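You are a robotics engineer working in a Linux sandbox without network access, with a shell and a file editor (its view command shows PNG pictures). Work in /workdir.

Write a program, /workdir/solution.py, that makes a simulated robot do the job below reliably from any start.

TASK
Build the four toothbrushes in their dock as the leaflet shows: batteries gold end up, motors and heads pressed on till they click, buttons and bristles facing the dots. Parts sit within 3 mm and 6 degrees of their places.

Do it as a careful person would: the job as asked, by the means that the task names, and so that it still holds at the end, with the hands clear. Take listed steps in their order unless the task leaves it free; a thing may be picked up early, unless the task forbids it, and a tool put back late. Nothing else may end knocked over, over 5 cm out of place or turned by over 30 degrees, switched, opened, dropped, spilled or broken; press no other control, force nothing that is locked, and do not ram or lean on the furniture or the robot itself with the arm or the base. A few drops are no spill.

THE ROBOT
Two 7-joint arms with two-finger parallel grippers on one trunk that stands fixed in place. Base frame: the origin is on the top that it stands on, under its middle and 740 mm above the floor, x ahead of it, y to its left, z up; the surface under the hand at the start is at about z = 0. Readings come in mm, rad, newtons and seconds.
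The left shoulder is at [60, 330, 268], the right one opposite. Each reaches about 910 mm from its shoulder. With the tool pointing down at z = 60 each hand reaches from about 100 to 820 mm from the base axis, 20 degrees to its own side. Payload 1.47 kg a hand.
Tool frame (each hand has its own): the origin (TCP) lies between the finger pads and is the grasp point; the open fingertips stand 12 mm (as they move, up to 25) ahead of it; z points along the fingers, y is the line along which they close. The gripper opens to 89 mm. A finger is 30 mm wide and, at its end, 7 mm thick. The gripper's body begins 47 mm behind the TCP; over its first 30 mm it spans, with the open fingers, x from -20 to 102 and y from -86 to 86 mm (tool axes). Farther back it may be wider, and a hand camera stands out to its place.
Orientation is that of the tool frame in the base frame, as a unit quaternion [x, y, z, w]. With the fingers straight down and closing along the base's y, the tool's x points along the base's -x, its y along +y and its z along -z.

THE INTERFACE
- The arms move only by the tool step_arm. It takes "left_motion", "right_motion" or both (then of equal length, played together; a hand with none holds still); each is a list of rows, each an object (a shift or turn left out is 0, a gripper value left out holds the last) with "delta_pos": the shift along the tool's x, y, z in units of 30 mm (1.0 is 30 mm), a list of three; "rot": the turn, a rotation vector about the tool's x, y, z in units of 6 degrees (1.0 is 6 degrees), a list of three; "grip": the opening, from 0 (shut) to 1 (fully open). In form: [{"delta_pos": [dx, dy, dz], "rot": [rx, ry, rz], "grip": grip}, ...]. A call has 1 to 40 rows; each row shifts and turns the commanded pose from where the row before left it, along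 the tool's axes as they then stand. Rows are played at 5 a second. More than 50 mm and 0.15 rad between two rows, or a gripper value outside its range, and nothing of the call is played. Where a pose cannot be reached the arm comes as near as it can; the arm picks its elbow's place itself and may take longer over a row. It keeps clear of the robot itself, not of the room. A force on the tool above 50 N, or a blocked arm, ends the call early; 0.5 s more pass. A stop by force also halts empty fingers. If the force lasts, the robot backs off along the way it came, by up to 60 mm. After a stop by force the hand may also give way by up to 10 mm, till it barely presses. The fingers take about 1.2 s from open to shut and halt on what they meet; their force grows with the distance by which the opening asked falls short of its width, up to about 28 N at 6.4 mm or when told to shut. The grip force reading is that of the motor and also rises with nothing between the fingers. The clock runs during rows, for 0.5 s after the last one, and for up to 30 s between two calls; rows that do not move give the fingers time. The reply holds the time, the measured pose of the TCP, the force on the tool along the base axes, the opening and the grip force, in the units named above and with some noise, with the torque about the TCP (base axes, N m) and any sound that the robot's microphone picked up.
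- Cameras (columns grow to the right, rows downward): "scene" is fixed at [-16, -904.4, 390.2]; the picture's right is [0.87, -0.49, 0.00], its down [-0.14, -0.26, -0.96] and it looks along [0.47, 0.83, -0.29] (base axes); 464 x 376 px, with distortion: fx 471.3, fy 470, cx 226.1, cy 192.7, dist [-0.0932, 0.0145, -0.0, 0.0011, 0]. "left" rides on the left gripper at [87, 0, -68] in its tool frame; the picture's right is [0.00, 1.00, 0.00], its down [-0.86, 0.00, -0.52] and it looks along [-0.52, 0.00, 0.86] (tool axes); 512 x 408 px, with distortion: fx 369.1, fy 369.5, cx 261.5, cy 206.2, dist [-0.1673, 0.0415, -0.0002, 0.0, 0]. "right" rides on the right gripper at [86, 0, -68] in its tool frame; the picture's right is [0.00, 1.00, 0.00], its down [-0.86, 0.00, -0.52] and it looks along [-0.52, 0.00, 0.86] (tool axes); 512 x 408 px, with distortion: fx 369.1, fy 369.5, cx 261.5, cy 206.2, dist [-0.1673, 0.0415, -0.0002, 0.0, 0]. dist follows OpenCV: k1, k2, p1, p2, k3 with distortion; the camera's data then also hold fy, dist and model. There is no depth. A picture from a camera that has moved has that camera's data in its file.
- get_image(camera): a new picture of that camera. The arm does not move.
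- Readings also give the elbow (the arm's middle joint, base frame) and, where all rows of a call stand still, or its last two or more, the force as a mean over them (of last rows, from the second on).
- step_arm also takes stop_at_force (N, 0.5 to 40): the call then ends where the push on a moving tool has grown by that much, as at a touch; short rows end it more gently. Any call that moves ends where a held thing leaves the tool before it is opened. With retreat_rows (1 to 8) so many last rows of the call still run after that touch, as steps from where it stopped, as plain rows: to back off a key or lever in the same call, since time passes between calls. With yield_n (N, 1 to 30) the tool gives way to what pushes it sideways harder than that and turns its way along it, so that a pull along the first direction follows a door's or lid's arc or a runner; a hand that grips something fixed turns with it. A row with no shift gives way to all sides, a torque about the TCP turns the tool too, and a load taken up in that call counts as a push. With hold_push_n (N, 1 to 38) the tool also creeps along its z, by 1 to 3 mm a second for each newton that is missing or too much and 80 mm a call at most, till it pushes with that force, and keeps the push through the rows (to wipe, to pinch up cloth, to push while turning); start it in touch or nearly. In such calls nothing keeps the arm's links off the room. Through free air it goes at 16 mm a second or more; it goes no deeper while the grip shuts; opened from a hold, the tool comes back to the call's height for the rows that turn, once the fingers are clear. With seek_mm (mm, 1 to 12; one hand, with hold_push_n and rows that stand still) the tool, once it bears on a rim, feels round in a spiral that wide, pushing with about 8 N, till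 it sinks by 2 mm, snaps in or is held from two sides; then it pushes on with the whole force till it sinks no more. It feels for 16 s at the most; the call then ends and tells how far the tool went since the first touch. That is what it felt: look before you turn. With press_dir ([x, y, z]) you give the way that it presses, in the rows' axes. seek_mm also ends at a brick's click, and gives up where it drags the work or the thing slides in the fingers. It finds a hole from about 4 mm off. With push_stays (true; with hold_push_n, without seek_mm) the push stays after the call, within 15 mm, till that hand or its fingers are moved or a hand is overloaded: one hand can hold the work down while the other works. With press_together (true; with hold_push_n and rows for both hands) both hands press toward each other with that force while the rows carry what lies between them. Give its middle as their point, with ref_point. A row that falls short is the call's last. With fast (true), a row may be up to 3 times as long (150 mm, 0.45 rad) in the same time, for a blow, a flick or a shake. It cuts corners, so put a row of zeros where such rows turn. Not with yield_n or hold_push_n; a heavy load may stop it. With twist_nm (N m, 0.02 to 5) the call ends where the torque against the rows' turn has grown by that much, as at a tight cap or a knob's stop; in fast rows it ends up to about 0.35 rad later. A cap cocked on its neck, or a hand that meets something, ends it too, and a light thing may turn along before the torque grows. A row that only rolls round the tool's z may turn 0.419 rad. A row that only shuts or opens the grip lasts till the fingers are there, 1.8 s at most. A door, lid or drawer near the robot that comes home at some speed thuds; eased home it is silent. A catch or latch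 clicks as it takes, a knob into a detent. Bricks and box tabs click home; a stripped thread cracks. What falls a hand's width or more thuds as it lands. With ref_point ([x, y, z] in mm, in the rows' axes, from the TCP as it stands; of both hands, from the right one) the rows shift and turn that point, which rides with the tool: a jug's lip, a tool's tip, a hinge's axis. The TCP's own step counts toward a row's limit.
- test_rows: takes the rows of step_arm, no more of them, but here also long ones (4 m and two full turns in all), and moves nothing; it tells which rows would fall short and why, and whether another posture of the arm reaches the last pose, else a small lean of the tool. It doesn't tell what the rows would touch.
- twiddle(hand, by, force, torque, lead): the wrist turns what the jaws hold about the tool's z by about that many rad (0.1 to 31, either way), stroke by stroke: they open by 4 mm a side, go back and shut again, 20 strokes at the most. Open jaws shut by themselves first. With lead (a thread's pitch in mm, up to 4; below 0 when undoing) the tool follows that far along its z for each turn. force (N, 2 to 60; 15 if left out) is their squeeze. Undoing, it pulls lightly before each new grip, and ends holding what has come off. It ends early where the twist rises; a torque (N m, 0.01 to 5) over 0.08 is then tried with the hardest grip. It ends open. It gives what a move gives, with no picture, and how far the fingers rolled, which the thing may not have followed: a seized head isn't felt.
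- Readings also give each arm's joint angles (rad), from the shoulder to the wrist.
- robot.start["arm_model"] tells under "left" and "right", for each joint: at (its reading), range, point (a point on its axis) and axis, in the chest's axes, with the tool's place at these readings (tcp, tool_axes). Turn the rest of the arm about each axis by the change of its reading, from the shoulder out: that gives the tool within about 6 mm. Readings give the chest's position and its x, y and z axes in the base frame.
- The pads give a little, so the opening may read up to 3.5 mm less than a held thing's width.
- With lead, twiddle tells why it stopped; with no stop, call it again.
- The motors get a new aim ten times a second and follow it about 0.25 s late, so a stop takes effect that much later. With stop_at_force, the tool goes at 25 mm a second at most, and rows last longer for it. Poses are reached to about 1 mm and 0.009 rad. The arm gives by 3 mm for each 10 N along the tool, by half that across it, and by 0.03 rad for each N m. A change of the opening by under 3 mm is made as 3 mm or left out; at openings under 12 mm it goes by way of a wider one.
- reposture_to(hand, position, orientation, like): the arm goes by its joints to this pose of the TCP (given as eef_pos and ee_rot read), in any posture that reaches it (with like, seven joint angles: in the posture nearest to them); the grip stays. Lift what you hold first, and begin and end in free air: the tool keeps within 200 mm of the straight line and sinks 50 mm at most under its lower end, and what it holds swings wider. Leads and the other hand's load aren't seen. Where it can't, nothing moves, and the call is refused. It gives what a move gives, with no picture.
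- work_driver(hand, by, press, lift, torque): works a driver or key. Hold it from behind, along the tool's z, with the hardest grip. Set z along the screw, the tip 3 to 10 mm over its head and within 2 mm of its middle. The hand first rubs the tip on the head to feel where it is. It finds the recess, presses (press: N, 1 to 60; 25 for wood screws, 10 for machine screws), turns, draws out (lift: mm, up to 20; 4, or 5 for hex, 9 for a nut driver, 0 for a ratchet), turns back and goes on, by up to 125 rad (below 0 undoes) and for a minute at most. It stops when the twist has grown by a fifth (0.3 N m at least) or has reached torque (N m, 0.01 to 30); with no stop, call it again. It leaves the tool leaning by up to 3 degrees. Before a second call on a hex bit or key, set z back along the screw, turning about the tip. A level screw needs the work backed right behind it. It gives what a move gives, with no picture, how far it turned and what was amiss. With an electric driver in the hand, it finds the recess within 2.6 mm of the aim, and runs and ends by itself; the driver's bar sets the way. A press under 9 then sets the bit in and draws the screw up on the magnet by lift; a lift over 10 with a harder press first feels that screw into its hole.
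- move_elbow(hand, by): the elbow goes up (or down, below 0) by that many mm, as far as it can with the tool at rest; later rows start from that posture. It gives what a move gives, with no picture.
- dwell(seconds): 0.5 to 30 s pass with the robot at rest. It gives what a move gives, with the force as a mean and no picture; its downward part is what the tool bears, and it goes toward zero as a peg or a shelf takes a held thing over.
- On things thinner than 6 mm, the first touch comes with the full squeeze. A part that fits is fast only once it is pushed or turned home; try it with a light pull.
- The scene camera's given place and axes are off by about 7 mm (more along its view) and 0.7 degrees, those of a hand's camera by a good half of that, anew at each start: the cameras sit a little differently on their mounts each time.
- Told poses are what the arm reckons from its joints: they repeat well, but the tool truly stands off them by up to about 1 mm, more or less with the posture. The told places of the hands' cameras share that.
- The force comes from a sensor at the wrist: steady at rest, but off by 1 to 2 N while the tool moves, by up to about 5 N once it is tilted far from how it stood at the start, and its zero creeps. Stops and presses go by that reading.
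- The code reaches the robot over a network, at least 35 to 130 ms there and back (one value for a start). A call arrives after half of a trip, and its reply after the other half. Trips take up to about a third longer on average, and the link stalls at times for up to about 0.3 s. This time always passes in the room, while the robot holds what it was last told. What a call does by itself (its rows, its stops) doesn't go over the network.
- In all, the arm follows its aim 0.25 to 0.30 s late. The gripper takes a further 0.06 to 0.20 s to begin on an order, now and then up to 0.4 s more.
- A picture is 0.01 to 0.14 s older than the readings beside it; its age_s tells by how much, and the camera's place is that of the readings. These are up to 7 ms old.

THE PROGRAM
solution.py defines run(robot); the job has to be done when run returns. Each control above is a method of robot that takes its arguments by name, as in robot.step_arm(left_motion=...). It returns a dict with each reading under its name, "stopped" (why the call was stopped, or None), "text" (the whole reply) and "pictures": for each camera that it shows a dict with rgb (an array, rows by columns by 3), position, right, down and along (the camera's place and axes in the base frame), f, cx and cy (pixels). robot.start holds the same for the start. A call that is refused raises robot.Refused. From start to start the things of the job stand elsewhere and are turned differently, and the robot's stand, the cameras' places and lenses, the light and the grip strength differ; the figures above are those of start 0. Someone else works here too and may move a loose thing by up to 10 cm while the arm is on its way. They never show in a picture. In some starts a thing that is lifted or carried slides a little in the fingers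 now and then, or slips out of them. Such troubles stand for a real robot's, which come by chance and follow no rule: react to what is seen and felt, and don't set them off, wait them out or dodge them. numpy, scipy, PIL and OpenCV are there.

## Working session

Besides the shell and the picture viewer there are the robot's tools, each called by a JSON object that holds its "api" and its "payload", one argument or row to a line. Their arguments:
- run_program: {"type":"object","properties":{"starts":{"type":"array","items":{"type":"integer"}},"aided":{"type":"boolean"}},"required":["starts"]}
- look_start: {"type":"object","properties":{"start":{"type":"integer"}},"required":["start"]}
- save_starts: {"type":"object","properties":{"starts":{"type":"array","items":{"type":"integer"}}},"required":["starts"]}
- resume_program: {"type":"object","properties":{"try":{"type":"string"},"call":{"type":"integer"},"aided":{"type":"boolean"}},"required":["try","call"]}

Start 0 reads:
t: 0.0
left_eef_pos: [435.2, 157.1, 275.1]
left_ee_rot: [0.0, 1.0, 0.0, 0.0]
left_force: [0.0, 0.0, 0.0]
left_wrist_torque: [0.0, 0.0, 0.0]
left_opening: 88.8
left_grip_force: 0.0
left_joint angles: [0.691, -0.222, -0.237, 2.133, -0.056, 1.225, -2.662]
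left_elbow: [56.9, 349.0, 564.9]
right_eef_pos: [362.9, -147.4, 308.9]
right_ee_rot: [0.0, 1.0, 0.0, 0.0]
right_force: [0.0, 0.0, 0.0]
right_wrist_torque: [0.0, 0.0, 0.0]
right_opening: 88.8
right_grip_force: 0.0
right_joint angles: [0.998, -0.463, -0.367, 2.218, -0.164, 1.361, -2.44]
right_elbow: [29.0, -413.1, 552.1]
chest position: [-0.1, -0.1, 268.1]
chest axes: [[1.0, 0.0, 0.0], [0.0, 1.0, 0.0], [0.0, 0.0, 1.0]]
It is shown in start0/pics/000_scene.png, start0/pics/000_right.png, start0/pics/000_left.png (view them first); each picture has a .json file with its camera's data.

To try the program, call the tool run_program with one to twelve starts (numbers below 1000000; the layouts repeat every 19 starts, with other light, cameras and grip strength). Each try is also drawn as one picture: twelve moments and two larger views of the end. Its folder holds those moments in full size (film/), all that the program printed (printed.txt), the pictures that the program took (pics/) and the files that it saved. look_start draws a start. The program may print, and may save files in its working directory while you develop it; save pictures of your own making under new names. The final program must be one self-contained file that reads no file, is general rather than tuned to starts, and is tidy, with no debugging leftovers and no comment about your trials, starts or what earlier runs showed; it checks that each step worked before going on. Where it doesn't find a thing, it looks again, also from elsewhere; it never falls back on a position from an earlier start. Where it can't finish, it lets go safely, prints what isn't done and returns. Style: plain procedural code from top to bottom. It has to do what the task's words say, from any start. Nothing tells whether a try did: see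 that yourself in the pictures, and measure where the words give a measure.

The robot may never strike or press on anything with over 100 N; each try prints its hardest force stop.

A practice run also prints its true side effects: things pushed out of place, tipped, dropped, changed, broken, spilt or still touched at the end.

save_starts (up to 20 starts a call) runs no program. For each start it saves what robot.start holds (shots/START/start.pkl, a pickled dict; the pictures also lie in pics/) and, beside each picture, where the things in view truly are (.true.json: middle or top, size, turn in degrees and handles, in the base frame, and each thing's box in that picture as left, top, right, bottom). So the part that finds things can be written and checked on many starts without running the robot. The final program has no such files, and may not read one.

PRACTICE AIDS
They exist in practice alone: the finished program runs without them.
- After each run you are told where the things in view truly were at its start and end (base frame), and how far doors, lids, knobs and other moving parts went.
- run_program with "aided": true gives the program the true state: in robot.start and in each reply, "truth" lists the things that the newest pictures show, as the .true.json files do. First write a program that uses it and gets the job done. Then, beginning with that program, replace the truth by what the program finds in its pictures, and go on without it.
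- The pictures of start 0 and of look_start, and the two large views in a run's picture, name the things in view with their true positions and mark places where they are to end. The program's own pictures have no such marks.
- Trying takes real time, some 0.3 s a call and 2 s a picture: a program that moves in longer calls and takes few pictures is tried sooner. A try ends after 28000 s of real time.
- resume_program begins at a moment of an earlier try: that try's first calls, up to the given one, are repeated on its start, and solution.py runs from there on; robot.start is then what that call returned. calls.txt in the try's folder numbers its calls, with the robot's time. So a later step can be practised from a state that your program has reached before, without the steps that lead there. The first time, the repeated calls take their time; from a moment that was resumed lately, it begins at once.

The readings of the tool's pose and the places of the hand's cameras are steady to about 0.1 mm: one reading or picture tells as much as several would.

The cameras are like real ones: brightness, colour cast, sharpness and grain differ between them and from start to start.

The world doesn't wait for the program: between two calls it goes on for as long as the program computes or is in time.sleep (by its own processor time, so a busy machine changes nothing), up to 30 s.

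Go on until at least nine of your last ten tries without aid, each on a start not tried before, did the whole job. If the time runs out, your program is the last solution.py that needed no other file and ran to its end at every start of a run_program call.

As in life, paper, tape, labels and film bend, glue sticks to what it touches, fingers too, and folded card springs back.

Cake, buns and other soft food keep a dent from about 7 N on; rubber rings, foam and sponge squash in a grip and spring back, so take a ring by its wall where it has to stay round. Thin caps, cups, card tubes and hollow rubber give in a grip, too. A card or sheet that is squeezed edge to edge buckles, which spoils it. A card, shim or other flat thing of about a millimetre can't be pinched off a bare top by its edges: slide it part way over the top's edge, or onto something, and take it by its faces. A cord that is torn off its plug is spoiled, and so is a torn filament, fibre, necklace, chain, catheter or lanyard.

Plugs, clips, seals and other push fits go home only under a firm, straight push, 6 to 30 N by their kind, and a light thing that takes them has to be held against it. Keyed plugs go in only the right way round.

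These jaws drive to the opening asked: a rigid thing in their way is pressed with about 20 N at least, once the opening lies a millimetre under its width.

```bash
cd /workdir; ls -laR . | head -50; cat start0/pics/*.json; nproc; python3 -c "import cv2, scipy, numpy; print(cv2.__version__, scipy.__version__, numpy.__version__)"
```

```text
.:
total 16
drwxr-xr-x  4 agent agent 4096 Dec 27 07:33 .
drwxr-xr-x 22 root  root  4096 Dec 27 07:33 ..
drwxr-xr-x  2 agent agent 4096 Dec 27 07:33 pics
drwxr-xr-x  3 agent agent 4096 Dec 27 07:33 start0

./pics:
total 8
drwxr-xr-x 2 agent agent 4096 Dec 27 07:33 .
drwxr-xr-x 4 agent agent 4096 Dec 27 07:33 ..

./start0:
total 12
drwxr-xr-x 3 agent agent 4096 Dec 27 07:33 .
drwxr-xr-x 4 agent agent 4096 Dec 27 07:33 ..
drwxr-xr-x 2 agent agent 4096 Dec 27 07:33 pics

./start0/pics:
total 804
drwxr-xr-x 2 agent agent   4096 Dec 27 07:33 .
drwxr-xr-x 3 agent agent   4096 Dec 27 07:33 ..
-rw-r--r-- 1 agent agent    267 Jan  1  1970 000_left.json
-rw-r--r-- 1 agent agent 246722 Jan  1  1970 000_left.png
-rw-r--r-- 1 agent agent    269 Jan  1  1970 000_right.json
-rw-r--r-- 1 agent agent 262617 Jan  1  1970 000_right.png
-rw-r--r-- 1 agent agent    272 Jan  1  1970 000_scene.json
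-rw-r--r-- 1 agent agent 283789 Jan  1  1970 000_scene.png
{"position": [348.7, 156.0, 342.7], "right": [-0.0002, 1.0, 0.0013], "down": [0.8554, -0.0005, 0.518], "along": [0.518, 0.0012, -0.8554], "f": 369.1, "cx": 261.5, "cy": 206.2, "fy": 369.5, "dist": [-0.1673, 0.0415, -0.0002, 0.0, 0], "model": "radial", "age_s": 0.031}{"position": [276.4, -148.3, 375.7], "right": [0.0005, 1.0, 0.0006], "down": [0.8556, -0.0008, 0.5176], "along": [0.5176, 0.0002, -0.8556], "f": 369.1, "cx": 261.5, "cy": 206.2, "fy": 369.5, "dist": [-0.1673, 0.0415, -0.0002, 0.0, 0], "model": "radial", "age_s": 0.032}{"position": [-16.0, -904.4, 390.2], "right": [0.8711, -0.4911, 0.0], "down": [-0.1438, -0.2551, -0.9562], "along": [0.4696, 0.8329, -0.2928], "f": 471.3, "cx": 226.1, "cy": 192.7, "fy": 470.0, "dist": [-0.0932, 0.0145, -0.0, 0.0011, 0], "model": "radial", "age_s": 0.062}2
4.12.0 1.16.1 2.3.5
```

View /workdir/start0/pics/000_scene.png

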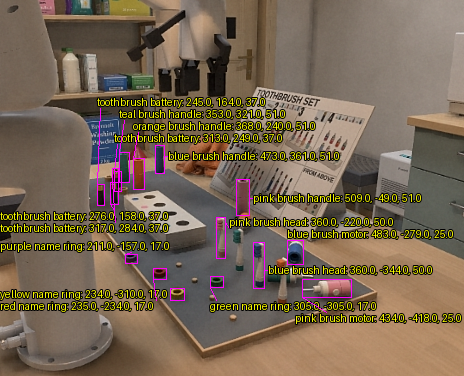

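View /workdir/start0/pics/000_right.png

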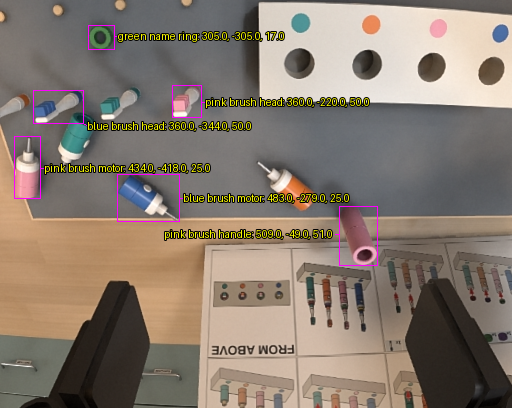

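View /workdir/start0/pics/000_left.png

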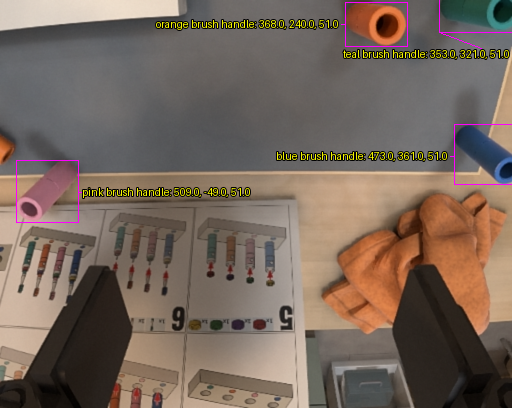

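{"api": "save_starts", "payload": {
  "starts": [0,1,2,3,4,5,6,7,8,9,10,11,12,13,14,15,16,17,18]
}}

```text
shots/0: start.pkl, pics/000_scene.true.json, pics/000_right.true.json, pics/000_left.true.json
shots/1: start.pkl, pics/000_scene.true.json, pics/000_right.true.json, pics/000_left.true.json
shots/2: start.pkl, pics/000_scene.true.json, pics/000_right.true.json, pics/000_left.true.json
shots/3: start.pkl, pics/000_scene.true.json, pics/000_right.true.json, pics/000_left.true.json
shots/4: start.pkl, pics/000_scene.true.json, pics/000_right.true.json, pics/000_left.true.json
shots/5: start.pkl, pics/000_scene.true.json, pics/000_right.true.json, pics/000_left.true.json
shots/6: start.pkl, pics/000_scene.true.json, pics/000_right.true.json, pics/000_left.true.json
shots/7: start.pkl, pics/000_scene.true.json, pics/000_right.true.json, pics/000_left.true.json
shots/8: start.pkl, pics/000_scene.true.json, pics/000_right.true.json, pics/000_left.true.json
shots/9: start.pkl, pics/000_scene.true.json, pics/000_right.true.json, pics/000_left.true.json
shots/10: start.pkl, pics/000_scene.true.json, pics/000_right.true.json, pics/000_left.true.json
shots/11: start.pkl, pics/000_scene.true.json, pics/000_right.true.json, pics/000_left.true.json
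shots/12: start.pkl, pics/000_scene.true.json, pics/000_right.true.json, pics/000_left.true.json
shots/13: start.pkl, pics/000_scene.true.json, pics/000_right.true.json, pics/000_left.true.json
shots/14: start.pkl, pics/000_scene.true.json, pics/000_right.true.json, pics/000_left.true.json
shots/15: start.pkl, pics/000_scene.true.json, pics/000_right.true.json, pics/000_left.true.json
shots/16: start.pkl, pics/000_scene.true.json, pics/000_right.true.json, pics/000_left.true.json
shots/17: start.pkl, pics/000_scene.true.json, pics/000_right.true.json, pics/000_left.true.json
shots/18: start.pkl, pics/000_scene.true.json, pics/000_right.true.json, pics/000_left.true.json
```

{"api": "look_start", "payload": {
  "start": 1
}}

```text
t: 0.0
left_eef_pos: [513.7, 406.6, 275.2]
left_ee_rot: [-0.001, 1.0, -0.001, 0.0]
left_force: [0.0, 0.0, 0.0]
left_wrist_torque: [0.0, 0.0, 0.0]
left_opening: 88.7
left_grip_force: 0.0
left_joint angles: [-1.639, -0.318, 1.323, 1.958, 0.323, 1.279, 2.717]
left_elbow: [116.0, 254.0, 549.8]
right_eef_pos: [456.9, -75.7, 271.2]
right_ee_rot: [0.0, 1.0, 0.001, 0.001]
right_force: [0.0, 0.0, 0.0]
right_wrist_torque: [0.0, 0.0, 0.0]
right_opening: 88.7
right_grip_force: 0.0
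right_joint angles: [0.497, -0.021, 0.072, 1.941, 0.002, 1.22, -2.573]
right_elbow: [98.9, -305.0, 562.0]
chest position: [-0.2, -0.1, 268.2]
chest axes: [[1.0, 0.0004, 0.0], [-0.0004, 1.0, 0.0], [0.0, 0.0, 1.0]]
pictures: runs/002_start1/pics/000_scene.png, runs/002_start1/pics/000_right.png, runs/002_start1/pics/000_left.png
```

```bash
cd /workdir; ls -R shots/0; cat shots/0/pics/000_scene.true.json; echo; cat shots/0/pics/000_right.true.json; echo;  python3 -c "
import pickle
d=pickle.load(open('shots/0/start.pkl','rb'))
for k,v in d.items():
    if k=='pictures':
        for c,p in v.items(): print(c,{kk:(vv if kk!='rgb' else vv.shape) for kk,vv in p.items()})
    else: print(k,':',v)
"
```

```text
shots/0:
pics
start.pkl

shots/0/pics:
000_left.json
000_left.png
000_left.true.json
000_right.json
000_right.png
000_right.true.json
000_scene.json
000_scene.png
000_scene.true.json
{"time_s": 0.0, "things": [{"name": "blue brush handle", "centre": [473.0, 361.0, 51.0], "size": [25.0, 25.0, 78.0], "yaw": 11.0, "tilt": 0, "foot_top_z": [12.0, 90.0], "box": [155, 145, 164, 173]}, {"name": "toothbrush battery", "centre": [276.0, 158.0, 37.0], "size": [14.0, 14.0, 50.0], "yaw": -45.0, "tilt": 0, "foot_top_z": [12.0, 62.0], "box": [110, 182, 118, 204]}, {"name": "yellow name ring", "centre": [234.0, -310.0, 17.0], "size": [19.0, 19.0, 9.0], "yaw": 172.0, "tilt": 0, "foot_top_z": [12.0, 21.0], "box": [170, 288, 184, 300]}, {"name": "pink brush handle", "centre": [509.0, -49.0, 51.0], "size": [25.0, 25.0, 78.0], "yaw": 148.0, "tilt": 0, "foot_top_z": [12.0, 90.0], "box": [236, 179, 249, 215]}, {"name": "toothbrush battery", "centre": [313.0, 249.0, 37.0], "size": [14.0, 14.0, 50.0], "yaw": -119.0, "tilt": 0, "foot_top_z": [12.0, 62.0], "box": [114, 171, 121, 191]}, {"name": "green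 name ring", "centre": [305.0, -305.0, 17.0], "size": [19.0, 19.0, 9.0], "yaw": 94.0, "tilt": 0, "foot_top_z": [12.0, 21.0], "box": [210, 276, 223, 287]}, {"name": "orange brush handle", "centre": [368.0, 240.0, 51.0], "size": [25.0, 25.0, 78.0], "yaw": 146.0, "tilt": 0, "foot_top_z": [12.0, 90.0], "box": [133, 158, 144, 189]}, {"name": "toothbrush battery", "centre": [317.0, 284.0, 37.0], "size": [14.0, 14.0, 50.0], "yaw": -90.0, "tilt": 0, "foot_top_z": [12.0, 62.0], "box": [112, 168, 118, 182]}, {"name": "purple name ring", "centre": [211.0, -157.0, 17.0], "size": [19.0, 19.0, 9.0], "yaw": 160.0, "tilt": 0, "foot_top_z": [12.0, 21.0], "box": [125, 254, 137, 263]}, {"name": "teal brush handle", "centre": [353.0, 321.0, 51.0], "size": [25.0, 25.0, 78.0], "yaw": -176.0, "tilt": 0, "foot_top_z": [12.0, 90.0], "box": [119, 152, 129, 182]}, {"name": "toothbrush battery", "centre": [245.0, 164.0, 37.0], "size": [14.0, 14.0, 50.0], "yaw": 81.0, "tilt": 0, "foot_top_z": [12.0, 62.0], "box": [97, 184, 104, 205]}, {"name": "red name ring", "centre": [235.0, -234.0, 17.0], "size": [19.0, 19.0, 9.0], "yaw": 25.0, "tilt": 0, "foot_top_z": [12.0, 21.0], "box": [153, 268, 166, 279]}, {"name": "blue brush motor", "centre": [483.0, -279.0, 25.0], "size": [25.0, 25.0, 74.0], "yaw": 50.0, "tilt": 90, "foot_top_z": [12.0, 37.0], "box": [287, 240, 303, 264]}, {"name": "blue brush head", "centre": [360.0, -344.0, 50.0], "size": [13.0, 17.0, 76.0], "yaw": -90.0, "tilt": 0, "foot_top_z": [12.0, 88.0], "box": [253, 242, 264, 288]}, {"name": "pink brush motor", "centre": [434.0, -418.0, 25.0], "size": [25.0, 25.0, 74.0], "yaw": 159.0, "tilt": 90, "foot_top_z": [12.0, 37.0], "box": [302, 279, 351, 297]}, {"name": "pink brush head", "centre": [360.0, -220.0, 50.0], "size": [13.0, 17.0, 76.0], "yaw":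 -90.0, "tilt": 0, "foot_top_z": [12.0, 88.0], "box": [216, 217, 225, 258]}]}
{"time_s": 0.0, "things": [{"name": "blue brush handle", "centre": [473.0, 361.0, 51.0], "size": [25.0, 25.0, 78.0], "yaw": 11.0, "tilt": 0, "foot_top_z": [12.0, 90.0]}, {"name": "toothbrush battery", "centre": [276.0, 158.0, 37.0], "size": [14.0, 14.0, 50.0], "yaw": -45.0, "tilt": 0, "foot_top_z": [12.0, 62.0]}, {"name": "yellow name ring", "centre": [234.0, -310.0, 17.0], "size": [19.0, 19.0, 9.0], "yaw": 172.0, "tilt": 0, "foot_top_z": [12.0, 21.0]}, {"name": "pink brush handle", "centre": [509.0, -49.0, 51.0], "size": [25.0, 25.0, 78.0], "yaw": 148.0, "tilt": 0, "foot_top_z": [12.0, 90.0], "box": [339, 206, 377, 265]}, {"name": "toothbrush battery", "centre": [313.0, 249.0, 37.0], "size": [14.0, 14.0, 50.0], "yaw": -119.0, "tilt": 0, "foot_top_z": [12.0, 62.0]}, {"name": "green name ring", "centre": [305.0, -305.0, 17.0], "size": [19.0, 19.0, 9.0], "yaw": 94.0, "tilt": 0, "foot_top_z": [12.0, 21.0], "box": [88, 25, 114, 49]}, {"name": "orange brush handle", "centre": [368.0, 240.0, 51.0], "size": [25.0, 25.0, 78.0], "yaw": 146.0, "tilt": 0, "foot_top_z": [12.0, 90.0]}, {"name": "toothbrush battery", "centre": [317.0, 284.0, 37.0], "size": [14.0, 14.0, 50.0], "yaw": -90.0, "tilt": 0, "foot_top_z": [12.0, 62.0]}, {"name": "purple name ring", "centre": [211.0, -157.0, 17.0], "size": [19.0, 19.0, 9.0], "yaw": 160.0, "tilt": 0, "foot_top_z": [12.0, 21.0]}, {"name": "teal brush handle", "centre": [353.0, 321.0, 51.0], "size": [25.0, 25.0, 78.0], "yaw": -176.0, "tilt": 0, "foot_top_z": [12.0, 90.0]}, {"name": "toothbrush battery", "centre": [245.0, 164.0, 37.0], "size": [14.0, 14.0, 50.0], "yaw": 81.0, "tilt": 0, "foot_top_z": [12.0, 62.0]}, {"name": "red name ring", "centre": [235.0, -234.0, 17.0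], "size": [19.0, 19.0, 9.0], "yaw": 25.0, "tilt": 0, "foot_top_z": [12.0, 21.0]}, {"name": "blue brush motor", "centre": [483.0, -279.0, 25.0], "size": [25.0, 25.0, 74.0], "yaw": 50.0, "tilt": 90, "foot_top_z": [12.0, 37.0], "box": [117, 174, 179, 221]}, {"name": "blue brush head", "centre": [360.0, -344.0, 50.0], "size": [13.0, 17.0, 76.0], "yaw": -90.0, "tilt": 0, "foot_top_z": [12.0, 88.0], "box": [33, 90, 83, 123]}, {"name": "pink brush motor", "centre": [434.0, -418.0, 25.0], "size": [25.0, 25.0, 74.0], "yaw": 159.0, "tilt": 90, "foot_top_z": [12.0, 37.0], "box": [14, 136, 40, 198]}, {"name": "pink brush head", "centre": [360.0, -220.0, 50.0], "size": [13.0, 17.0, 76.0], "yaw": -90.0, "tilt": 0, "foot_top_z": [12.0, 88.0], "box": [172, 85, 201, 117]}]}
stopped : None
text : t: 0.0
left_eef_pos: [435.2, 157.1, 275.1]
left_ee_rot: [0.0, 1.0, 0.0, 0.0]
left_force: [0.0, 0.0, 0.0]
left_wrist_torque: [0.0, 0.0, 0.0]
left_opening: 88.8
left_grip_force: 0.0
left_joint angles: [0.691, -0.222, -0.237, 2.133, -0.056, 1.225, -2.662]
left_elbow: [56.9, 349.0, 564.9]
right_eef_pos: [362.9, -147.4, 308.9]
right_ee_rot: [0.0, 1.0, 0.0, 0.0]
right_force: [0.0, 0.0, 0.0]
right_wrist_torque: [0.0, 0.0, 0.0]
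right_opening: 88.8
right_grip_force: 0.0
right_joint angles: [0.998, -0.463, -0.367, 2.218, -0.164, 1.361, -2.44]
right_elbow: [29.0, -413.1, 552.1]
chest position: [-0.1, -0.1, 268.1]
chest axes: [[1.0, 0.0, 0.0], [0.0, 1.0, 0.0], [0.0, 0.0, 1.0]]
t : 0.0
left_eef_pos : [435.2, 157.1, 275.1]
left_ee_rot : [0.0, 1.0, 0.0, 0.0]
left_force : [0.0, 0.0, 0.0]
left_wrist_torque : [0.0, 0.0, 0.0]
left_opening : 88.8
left_grip_force : 0.0
left_joint angles : [0.691, -0.222, -0.237, 2.133, -0.056, 1.225, -2.662]
left_elbow : [56.9, 349.0, 564.9]
right_eef_pos : [362.9, -147.4, 308.9]
right_ee_rot : [0.0, 1.0, 0.0, 0.0]
right_force : [0.0, 0.0, 0.0]
right_wrist_torque : [0.0, 0.0, 0.0]
right_opening : 88.8
right_grip_force : 0.0
right_joint angles : [0.998, -0.463, -0.367, 2.218, -0.164, 1.361, -2.44]
right_elbow : [29.0, -413.1, 552.1]
chest position : [-0.1, -0.1, 268.1]
chest axes : [[1.0, 0.0, 0.0], [0.0, 1.0, 0.0], [0.0, 0.0, 1.0]]
scene {'position': array([ -16. , -904.4,  390.2]), 'right': array([ 0.8711, -0.4911,  0.    ]), 'down': array([-0.1438, -0.2551, -0.9562]), 'along': array([ 0.4696,  0.8329, -0.2928]), 'f': 471.3, 'cx': 226.1, 'cy': 192.7, 'fy': 470.0, 'dist': array([-0.0932,  0.0145, -0.    ,  0.0011,  0.    ]), 'model': 'radial', 'age_s': 0.062, 'rgb': (376, 464, 3)}
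right {'position': array([ 276.4, -148.3,  375.7]), 'right': array([5.e-04, 1.e+00, 6.e-04]), 'down': array([ 8.556e-01, -8.000e-04,  5.176e-01]), 'along': array([ 5.176e-01,  2.000e-04, -8.556e-01]), 'f': 369.1, 'cx': 261.5, 'cy': 206.2, 'fy': 369.5, 'dist': array([-0.1673,  0.0415, -0.0002,  0.    ,  0.    ]), 'model': 'radial', 'age_s': 0.032, 'rgb': (408, 512, 3)}
left {'position': array([348.7, 156. , 342.7]), 'right': array([-2.0e-04,  1.0e+00,  1.3e-03]), 'down': array([ 8.554e-01, -5.000e-04,  5.180e-01]), 'along': array([ 0.518 ,  0.0012, -0.8554]), 'f': 369.1, 'cx': 261.5, 'cy': 206.2, 'fy': 369.5, 'dist': array([-0.1673,  0.0415, -0.0002,  0.    ,  0.    ]), 'model': 'radial', 'age_s': 0.031, 'rgb': (408, 512, 3)}
arm_model : {'left': {'at': [0.6915, -0.22201, -0.23702, 2.13262, -0.05498, 1.22592, -2.6625], 'range': [[-3.05433, 3.05433], [-2.02458, 2.05949], [-3.05433, 3.05433], [-0.05236, 3.15905], [-3.05433, 3.05433], [-1.65806, 3.10669], [-3.05433, 3.05433]], 'point': [[60.0, 330.0, 0.0], [60.0, 330.0, 0.0], [10.3, 371.1, 285.8], [56.5, 348.9, 297.1], [367.8, 192.2, 254.0], [367.8, 192.2, 254.0], [435.2, 157.2, 157.0]], 'axis': [[0.0, 0.0, -1.0], [0.6377, 0.7703, 0.0], [0.1696, -0.1404, -0.9754], [0.4433, 0.8949, -0.0517], [-0.8353, 0.4334, 0.3384], [0.4606, 0.8876, 0.0], [0.0003, -0.0002, 1.0]], 'slides': [False, False, False, False, False, False, False], 'tcp': [435.2, 157.2, 7.2], 'tool_axes': [[-1.0, -0.0005, 0.0003], [-0.0005, 1.0, 0.0002], [-0.0003, 0.0002, -1.0]]}, 'right': {'at': [0.99903, -0.46251, -0.36722, 2.21849, -0.16476, 1.36223, -2.43927], 'range': [[-3.05433, 3.05433], [-2.02458, 2.05949], [-3.05433, 3.05433], [-0.05236, 3.15905], [-3.05433, 3.05433], [-1.65806, 3.10669], [-3.05433, 3.05433]], 'point': [[60.0, -330.0, 0.0], [60.0, -330.0, 0.0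], [-10.7, -439.9, 262.2], [28.8, -413.3, 284.1], [305.0, -196.4, 287.7], [305.0, -196.4, 287.7], [363.0, -147.4, 190.7]], 'axis': [[0.0, 0.0, 1.0], [-0.8409, 0.5411, 0.0], [-0.2415, -0.3752, 0.8949], [-0.611, 0.7753, 0.1602], [0.747, 0.6316, -0.2078], [-0.6457, 0.7636, -0.0001], [-0.0004, -0.0005, -1.0]], 'slides': [False, False, False, False, False, False, False], 'tcp': [362.9, -147.5, 40.9], 'tool_axes': [[-1.0, 0.0003, 0.0004], [0.0003, 1.0, -0.0005], [-0.0004, -0.0005, -1.0]]}}
```

View /workdir/runs/002_start1/pics/000_scene.png

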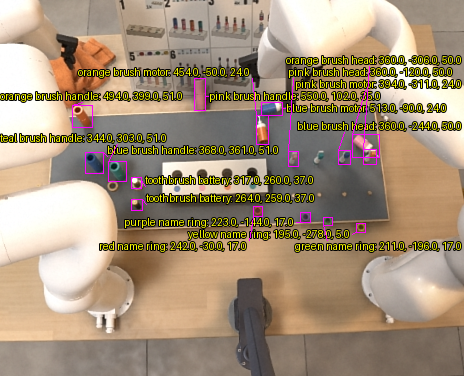

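```bash
cd /workdir; mkdir -p v; cat > mont.py <<'E'
import sys,cv2,numpy as np
def mont(files,out,cols=3,scale=1.0,labels=None):
    ims=[cv2.imread(f) if isinstance(f,str) else f for f in files]
    ims=[cv2.resize(i,None,fx=scale,fy=scale,interpolation=cv2.INTER_CUBIC if scale>1 else cv2.INTER_AREA) for i in ims]
    h=max(i.shape[0] for i in ims);w=max(i.shape[1] for i in ims)
    rows=(len(ims)+cols-1)//cols
    M=np.zeros((rows*h,cols*w,3),np.uint8)
    for k,i in enumerate(ims):
        i=i.copy()
        lab=labels[k] if labels else (files[k][-28:] if isinstance(files[k],str) else str(k))
        cv2.putText(i,lab,(3,14),0,0.45,(0,255,255),1)
        M[k//cols*h:k//cols*h+i.shape[0],k%cols*w:k%cols*w+i.shape[1]]=i
    cv2.imwrite(out,M)
if __name__=='__main__':
    mont(sys.argv[4:],sys.argv[1],int(sys.argv[2]),float(sys.argv[3]))
E
python3 mont.py v/a.png 4 1 $(for i in 0 1 2 3 4 5 6 7 8 9 10 11; do echo shots/$i/pics/000_scene.png; done)
python3 mont.py v/b.png 4 1 $(for i in 12 13 14 15 16 17 18; do echo shots/$i/pics/000_scene.png; done)
python3 - <<'E'
import json,pickle
for s in range(19):
    d=pickle.load(open(f'shots/{s}/start.pkl','rb'))
    print('---',s,d['left_eef_pos'],d['right_eef_pos'],d['pictures']['scene']['position'],[ (p['rgb'].shape,p['f']) for p in d['pictures'].values()])
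    if s<5:
      t=json.load(open(f'shots/{s}/pics/000_scene.true.json'))['things']
      for x in sorted(t,key=lambda x:x['name'].split()[::-1]): print('  ',x['name'],x['centre'],x['size'],x['yaw'],x['tilt'],x['foot_top_z'], {k:v for k,v in x.items() if k not in('name','centre','size','yaw','tilt','foot_top_z','box')})
E
```

```text
--- 0 [435.2, 157.1, 275.1] [362.9, -147.4, 308.9] [ -16.  -904.4  390.2] [((376, 464, 3), 471.3), ((408, 512, 3), 369.1), ((408, 512, 3), 369.1)]
   toothbrush battery [276.0, 158.0, 37.0] [14.0, 14.0, 50.0] -45.0 0 [12.0, 62.0] {}
   toothbrush battery [313.0, 249.0, 37.0] [14.0, 14.0, 50.0] -119.0 0 [12.0, 62.0] {}
   toothbrush battery [317.0, 284.0, 37.0] [14.0, 14.0, 50.0] -90.0 0 [12.0, 62.0] {}
   toothbrush battery [245.0, 164.0, 37.0] [14.0, 14.0, 50.0] 81.0 0 [12.0, 62.0] {}
   blue brush handle [473.0, 361.0, 51.0] [25.0, 25.0, 78.0] 11.0 0 [12.0, 90.0] {}
   orange brush handle [368.0, 240.0, 51.0] [25.0, 25.0, 78.0] 146.0 0 [12.0, 90.0] {}
   pink brush handle [509.0, -49.0, 51.0] [25.0, 25.0, 78.0] 148.0 0 [12.0, 90.0] {}
   teal brush handle [353.0, 321.0, 51.0] [25.0, 25.0, 78.0] -176.0 0 [12.0, 90.0] {}
   blue brush head [360.0, -344.0, 50.0] [13.0, 17.0, 76.0] -90.0 0 [12.0, 88.0] {}
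   pink brush head [360.0, -220.0, 50.0] [13.0, 17.0, 76.0] -90.0 0 [12.0, 88.0] {}
   blue brush motor [483.0, -279.0, 25.0] [25.0, 25.0, 74.0] 50.0 90 [12.0, 37.0] {}
   pink brush motor [434.0, -418.0, 25.0] [25.0, 25.0, 74.0] 159.0 90 [12.0, 37.0] {}
   green name ring [305.0, -305.0, 17.0] [19.0, 19.0, 9.0] 94.0 0 [12.0, 21.0] {}
   purple name ring [211.0, -157.0, 17.0] [19.0, 19.0, 9.0] 160.0 0 [12.0, 21.0] {}
   red name ring [235.0, -234.0, 17.0] [19.0, 19.0, 9.0] 25.0 0 [12.0, 21.0] {}
   yellow name ring [234.0, -310.0, 17.0] [19.0, 19.0, 9.0] 172.0 0 [12.0, 21.0] {}
--- 1 [513.7, 406.6, 275.2] [456.9, -75.7, 271.2] [ -26.8   31.1 1121.9] [((376, 464, 3), 471.3), ((408, 512, 3), 369.1), ((408, 512, 3), 369.1)]
   toothbrush battery [317.0, 260.0, 37.0] [14.0, 14.0, 50.0] -90.0 0 [12.0, 62.0] {}
   toothbrush battery [264.0, 259.0, 37.0] [14.0, 14.0, 50.0] -121.0 0 [12.0, 62.0] {}
   blue brush handle [368.0, 361.0, 51.0] [25.0, 25.0, 78.0] -169.0 0 [12.0, 90.0] {}
   orange brush handle [494.0, 399.0, 51.0] [25.0, 25.0, 78.0] -174.0 0 [12.0, 90.0] {}
   pink brush handle [550.0, 102.0, 35.0] [25.0, 25.0, 78.0] -64.0 45 [-5.0, 75.0] {}
   teal brush handle [344.0, 303.0, 51.0] [25.0, 25.0, 78.0] -40.0 0 [12.0, 90.0] {}
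   blue brush head [360.0, -244.0, 50.0] [13.0, 17.0, 76.0] -90.0 0 [12.0, 88.0] {}
   orange brush head [360.0, -306.0, 50.0] [13.0, 17.0, 76.0] -90.0 0 [12.0, 88.0] {}
   pink brush head [360.0, -120.0, 50.0] [13.0, 17.0, 76.0] -90.0 0 [12.0, 88.0] {}
   blue brush motor [513.0, -90.0, 24.0] [25.0, 25.0, 74.0] -166.0 90 [10.0, 39.0] {}
   orange brush motor [454.0, -50.0, 24.0] [25.0, 25.0, 74.0] 97.0 90 [10.0, 39.0] {}
   pink brush motor [394.0, -311.0, 24.0] [25.0, 25.0, 74.0] 136.0 90 [10.0, 39.0] {}
   green name ring [211.0, -196.0, 17.0] [19.0, 19.0, 9.0] -75.0 0 [12.0, 21.0] {}
   purple name ring [223.0, -144.0, 17.0] [19.0, 19.0, 9.0] 101.0 0 [12.0, 21.0] {}
   red name ring [242.0, -30.0, 17.0] [19.0, 19.0, 9.0] 103.0 0 [12.0, 21.0] {}
   yellow name ring [195.0, -278.0, 5.0] [19.0, 19.0, 9.0] -80.0 0 [0.0, 9.0] {}
--- 2 [457.1, 75.5, 263.3] [401.4, -282.2, 294.8] [  29.1 -161.4 1169.4] [((376, 464, 3), 383.2), ((408, 512, 3), 369.1), ((408, 512, 3), 369.1)]
   toothbrush battery [169.0, 136.0, 37.0] [14.0, 14.0, 50.0] -137.0 0 [12.0, 62.0] {}
   toothbrush battery [259.0, 136.0, 37.0] [14.0, 14.0, 50.0] -107.0 0 [12.0, 62.0] {}
   toothbrush battery [216.0, 111.0, 37.0] [14.0, 14.0, 50.0] -13.0 0 [12.0, 62.0] {}
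   toothbrush battery [254.0, 321.0, 37.0] [14.0, 14.0, 50.0] -15.0 0 [12.0, 62.0] {}
   blue brush handle [404.0, 281.0, 51.0] [25.0, 25.0, 78.0] 5.0 0 [12.0, 90.0] {}
   orange brush handle [320.0, 186.0, 51.0] [25.0, 25.0, 78.0] 114.0 0 [12.0, 90.0] {}
   pink brush handle [405.0, -1.0, 51.0] [25.0, 25.0, 78.0] 85.0 0 [12.0, 90.0] {}
   teal brush handle [343.0, 262.0, 51.0] [25.0, 25.0, 78.0] -60.0 0 [12.0, 90.0] {}
   blue brush head [310.0, -394.0, 50.0] [13.0, 17.0, 76.0] -90.0 0 [12.0, 88.0] {}
   pink brush head [310.0, -270.0, 50.0] [13.0, 17.0, 76.0] -90.0 0 [12.0, 88.0] {}
   blue brush motor [439.0, -283.0, 24.0] [25.0, 25.0, 74.0] 130.0 90 [10.0, 39.0] {}
   pink brush motor [420.0, -577.0, 13.0] [25.0, 25.0, 74.0] 61.0 90 [-4.0, 29.0] {}
   green name ring [191.0, -370.0, 17.0] [19.0, 19.0, 9.0] 95.0 0 [12.0, 21.0] {}
   purple name ring [197.0, -222.0, 17.0] [19.0, 19.0, 9.0] 86.0 0 [12.0, 21.0] {}
   red name ring [186.0, -171.0, 17.0] [19.0, 19.0, 9.0] -20.0 0 [12.0, 21.0] {}
   yellow name ring [272.0, -470.0, 17.0] [19.0, 19.0, 9.0] 178.0 0 [12.0, 21.0] {}
--- 3 [377.6, 267.5, 321.5] [372.3, -121.9, 338.9] [  56.4 -847.5  387.1] [((376, 464, 3), 442.3), ((408, 512, 3), 369.1), ((408, 512, 3), 369.1)]
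   toothbrush battery [199.0, 210.0, 25.0] [14.0, 14.0, 50.0] -94.0 0 [0.0, 50.0] {}
   toothbrush battery [308.0, 423.0, 37.0] [14.0, 14.0, 50.0] 75.0 0 [12.0, 62.0] {}
   toothbrush battery [309.0, 362.0, 37.0] [14.0, 14.0, 50.0] 97.0 0 [12.0, 62.0] {}
   toothbrush battery [303.0, 231.0, 37.0] [14.0, 14.0, 50.0] 62.0 0 [12.0, 62.0] {}
   blue brush handle [451.0, 418.0, 51.0] [25.0, 25.0, 78.0] -165.0 0 [12.0, 90.0] {}
   orange brush handle [497.0, 286.0, 51.0] [25.0, 25.0, 78.0] 178.0 0 [12.0, 90.0] {}
   pink brush handle [410.0, 34.0, 51.0] [25.0, 25.0, 78.0] 1.0 0 [12.0, 90.0] {}
   teal brush handle [353.0, 310.0, 51.0] [25.0, 25.0, 78.0] 167.0 0 [12.0, 90.0] {}
   blue brush head [360.0, -294.0, 50.0] [13.0, 17.0, 76.0] -90.0 0 [12.0, 88.0] {}
   pink brush head [360.0, -170.0, 50.0] [13.0, 17.0, 76.0] -90.0 0 [12.0, 88.0] {}
   blue brush motor [452.0, -124.0, 25.0] [25.0, 25.0, 74.0] -177.0 90 [12.0, 37.0] {}
   pink brush motor [466.0, -265.0, 25.0] [25.0, 25.0, 74.0] 118.0 90 [12.0, 37.0] {}
   green name ring [327.0, -384.0, 17.0] [19.0, 19.0, 9.0] -4.0 0 [12.0, 21.0] {}
   purple name ring [314.0, -224.0, 17.0] [19.0, 19.0, 9.0] 77.0 0 [12.0, 21.0] {}
   red name ring [236.0, -100.0, 17.0] [19.0, 19.0, 9.0] -54.0 0 [12.0, 21.0] {}
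   yellow name ring [239.0, -322.0, 17.0] [19.0, 19.0, 9.0] -178.0 0 [12.0, 21.0] {}
--- 4 [498.3, 30.3, 261.6] [432.9, -270.5, 335.3] [  -69.1 -1039.    419.2] [((376, 464, 3), 471.3), ((408, 512, 3), 369.1), ((408, 512, 3), 369.1)]
   toothbrush battery [234.0, 71.0, 37.0] [14.0, 14.0, 50.0] -40.0 0 [12.0, 62.0] {}
   toothbrush battery [317.0, 122.0, 37.0] [14.0, 14.0, 50.0] -90.0 0 [12.0, 62.0] {}
   toothbrush battery [279.0, 54.0, 37.0] [14.0, 14.0, 50.0] 44.0 0 [12.0, 62.0] {}
   toothbrush battery [317.0, 246.0, 37.0] [14.0, 14.0, 50.0] -90.0 0 [12.0, 62.0] {}
   blue brush handle [402.0, 222.0, 51.0] [25.0, 25.0, 78.0] -141.0 0 [12.0, 90.0] {}
   orange brush handle [352.0, 64.0, 51.0] [25.0, 25.0, 78.0] 165.0 0 [12.0, 90.0] {}
   pink brush handle [478.0, 55.0, 51.0] [25.0, 25.0, 78.0] -11.0 0 [12.0, 90.0] {}
   teal brush handle [502.0, 248.0, 51.0] [25.0, 25.0, 78.0] 69.0 0 [12.0, 90.0] {}
   blue brush head [360.0, -444.0, 50.0] [13.0, 17.0, 76.0] -90.0 0 [12.0, 88.0] {}
   pink brush head [360.0, -320.0, 50.0] [13.0, 17.0, 76.0] -90.0 0 [12.0, 88.0] {}
   blue brush motor [480.0, -272.0, 24.0] [25.0, 25.0, 74.0] -131.0 90 [10.0, 39.0] {}
   pink brush motor [463.0, -566.0, 16.0] [25.0, 25.0, 74.0] -15.0 85 [-5.0, 37.0] {}
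   green name ring [313.0, -405.0, 17.0] [19.0, 19.0, 9.0] 75.0 0 [12.0, 21.0] {}
   purple name ring [234.0, -346.0, 17.0] [19.0, 19.0, 9.0] 123.0 0 [12.0, 21.0] {}
   red name ring [306.0, -280.0, 17.0] [19.0, 19.0, 9.0] -100.0 0 [12.0, 21.0] {}
   yellow name ring [247.0, -542.0, 17.0] [19.0, 19.0, 9.0] -80.0 0 [12.0, 21.0] {}
--- 5 [392.0, 246.3, 305.0] [385.8, -68.6, 281.7] [ -39.7   87.4 1096.7] [((376, 464, 3), 440.5), ((408, 512, 3), 369.1), ((408, 512, 3), 369.1)]
--- 6 [348.5, 178.4, 361.5] [365.7, -140.1, 340.3] [ 98.2 926.2 515.3] [((376, 464, 3), 471.3), ((408, 512, 3), 369.1), ((408, 512, 3), 369.1)]
--- 7 [433.3, 162.9, 282.7] [413.0, -209.8, 282.1] [ -99.1 -990.6  351.2] [((376, 464, 3), 471.3), ((408, 512, 3), 369.1), ((408, 512, 3), 369.1)]
--- 8 [373.1, 117.9, 347.9] [421.2, -192.2, 299.5] [  40.2 -870.4  502.1] [((376, 464, 3), 442.8), ((408, 512, 3), 369.1), ((408, 512, 3), 369.1)]
--- 9 [384.3, 74.3, 361.8] [421.2, -191.6, 297.8] [ -523.5 -2039.8   716.5] [((376, 464, 3), 471.3), ((408, 512, 3), 369.1), ((408, 512, 3), 369.1)]
--- 10 [375.2, 112.6, 333.0] [371.2, -275.7, 369.3] [  -63.2 -1272.1   634.6] [((376, 464, 3), 471.3), ((408, 512, 3), 369.1), ((408, 512, 3), 369.1)]
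--- 11 [453.2, 94.1, 282.7] [375.5, -270.8, 338.9] [ 52.4 850.2 401.6] [((376, 464, 3), 471.3), ((408, 512, 3), 369.1), ((408, 512, 3), 369.1)]
--- 12 [401.9, 229.8, 315.0] [371.7, -122.2, 345.4] [-27.4 911.6 501.6] [((376, 464, 3), 457.8), ((408, 512, 3), 369.1), ((408, 512, 3), 369.1)]
--- 13 [387.4, 60.3, 289.4] [372.2, -274.5, 354.7] [ -110.  -1289.    484.8] [((376, 464, 3), 471.3), ((408, 512, 3), 369.1), ((408, 512, 3), 369.1)]
--- 14 [377.2, 105.3, 320.7] [421.1, -192.4, 269.1] [ -32.7 -898.   580.7] [((376, 464, 3), 471.3), ((408, 512, 3), 369.1), ((408, 512, 3), 369.1)]
--- 15 [441.1, 139.4, 292.3] [363.0, -146.4, 321.9] [ -73.4 -919.2  325.9] [((376, 464, 3), 369.8), ((408, 512, 3), 369.1), ((408, 512, 3), 369.1)]
--- 16 [410.8, 214.1, 291.3] [369.2, -131.3, 311.2] [ -97.4   27.9 1109.3] [((376, 464, 3), 469.2), ((408, 512, 3), 369.1), ((408, 512, 3), 369.1)]
--- 17 [434.8, 158.1, 265.8] [404.6, -224.3, 265.9] [  45.6 -979.2  439.4] [((376, 464, 3), 461.5), ((408, 512, 3), 369.1), ((408, 512, 3), 369.1)]
--- 18 [356.2, 162.7, 341.1] [365.5, -140.7, 319.6] [   3.1 -823.4  588.6] [((376, 464, 3), 471.3), ((408, 512, 3), 369.1), ((408, 512, 3), 369.1)]
```

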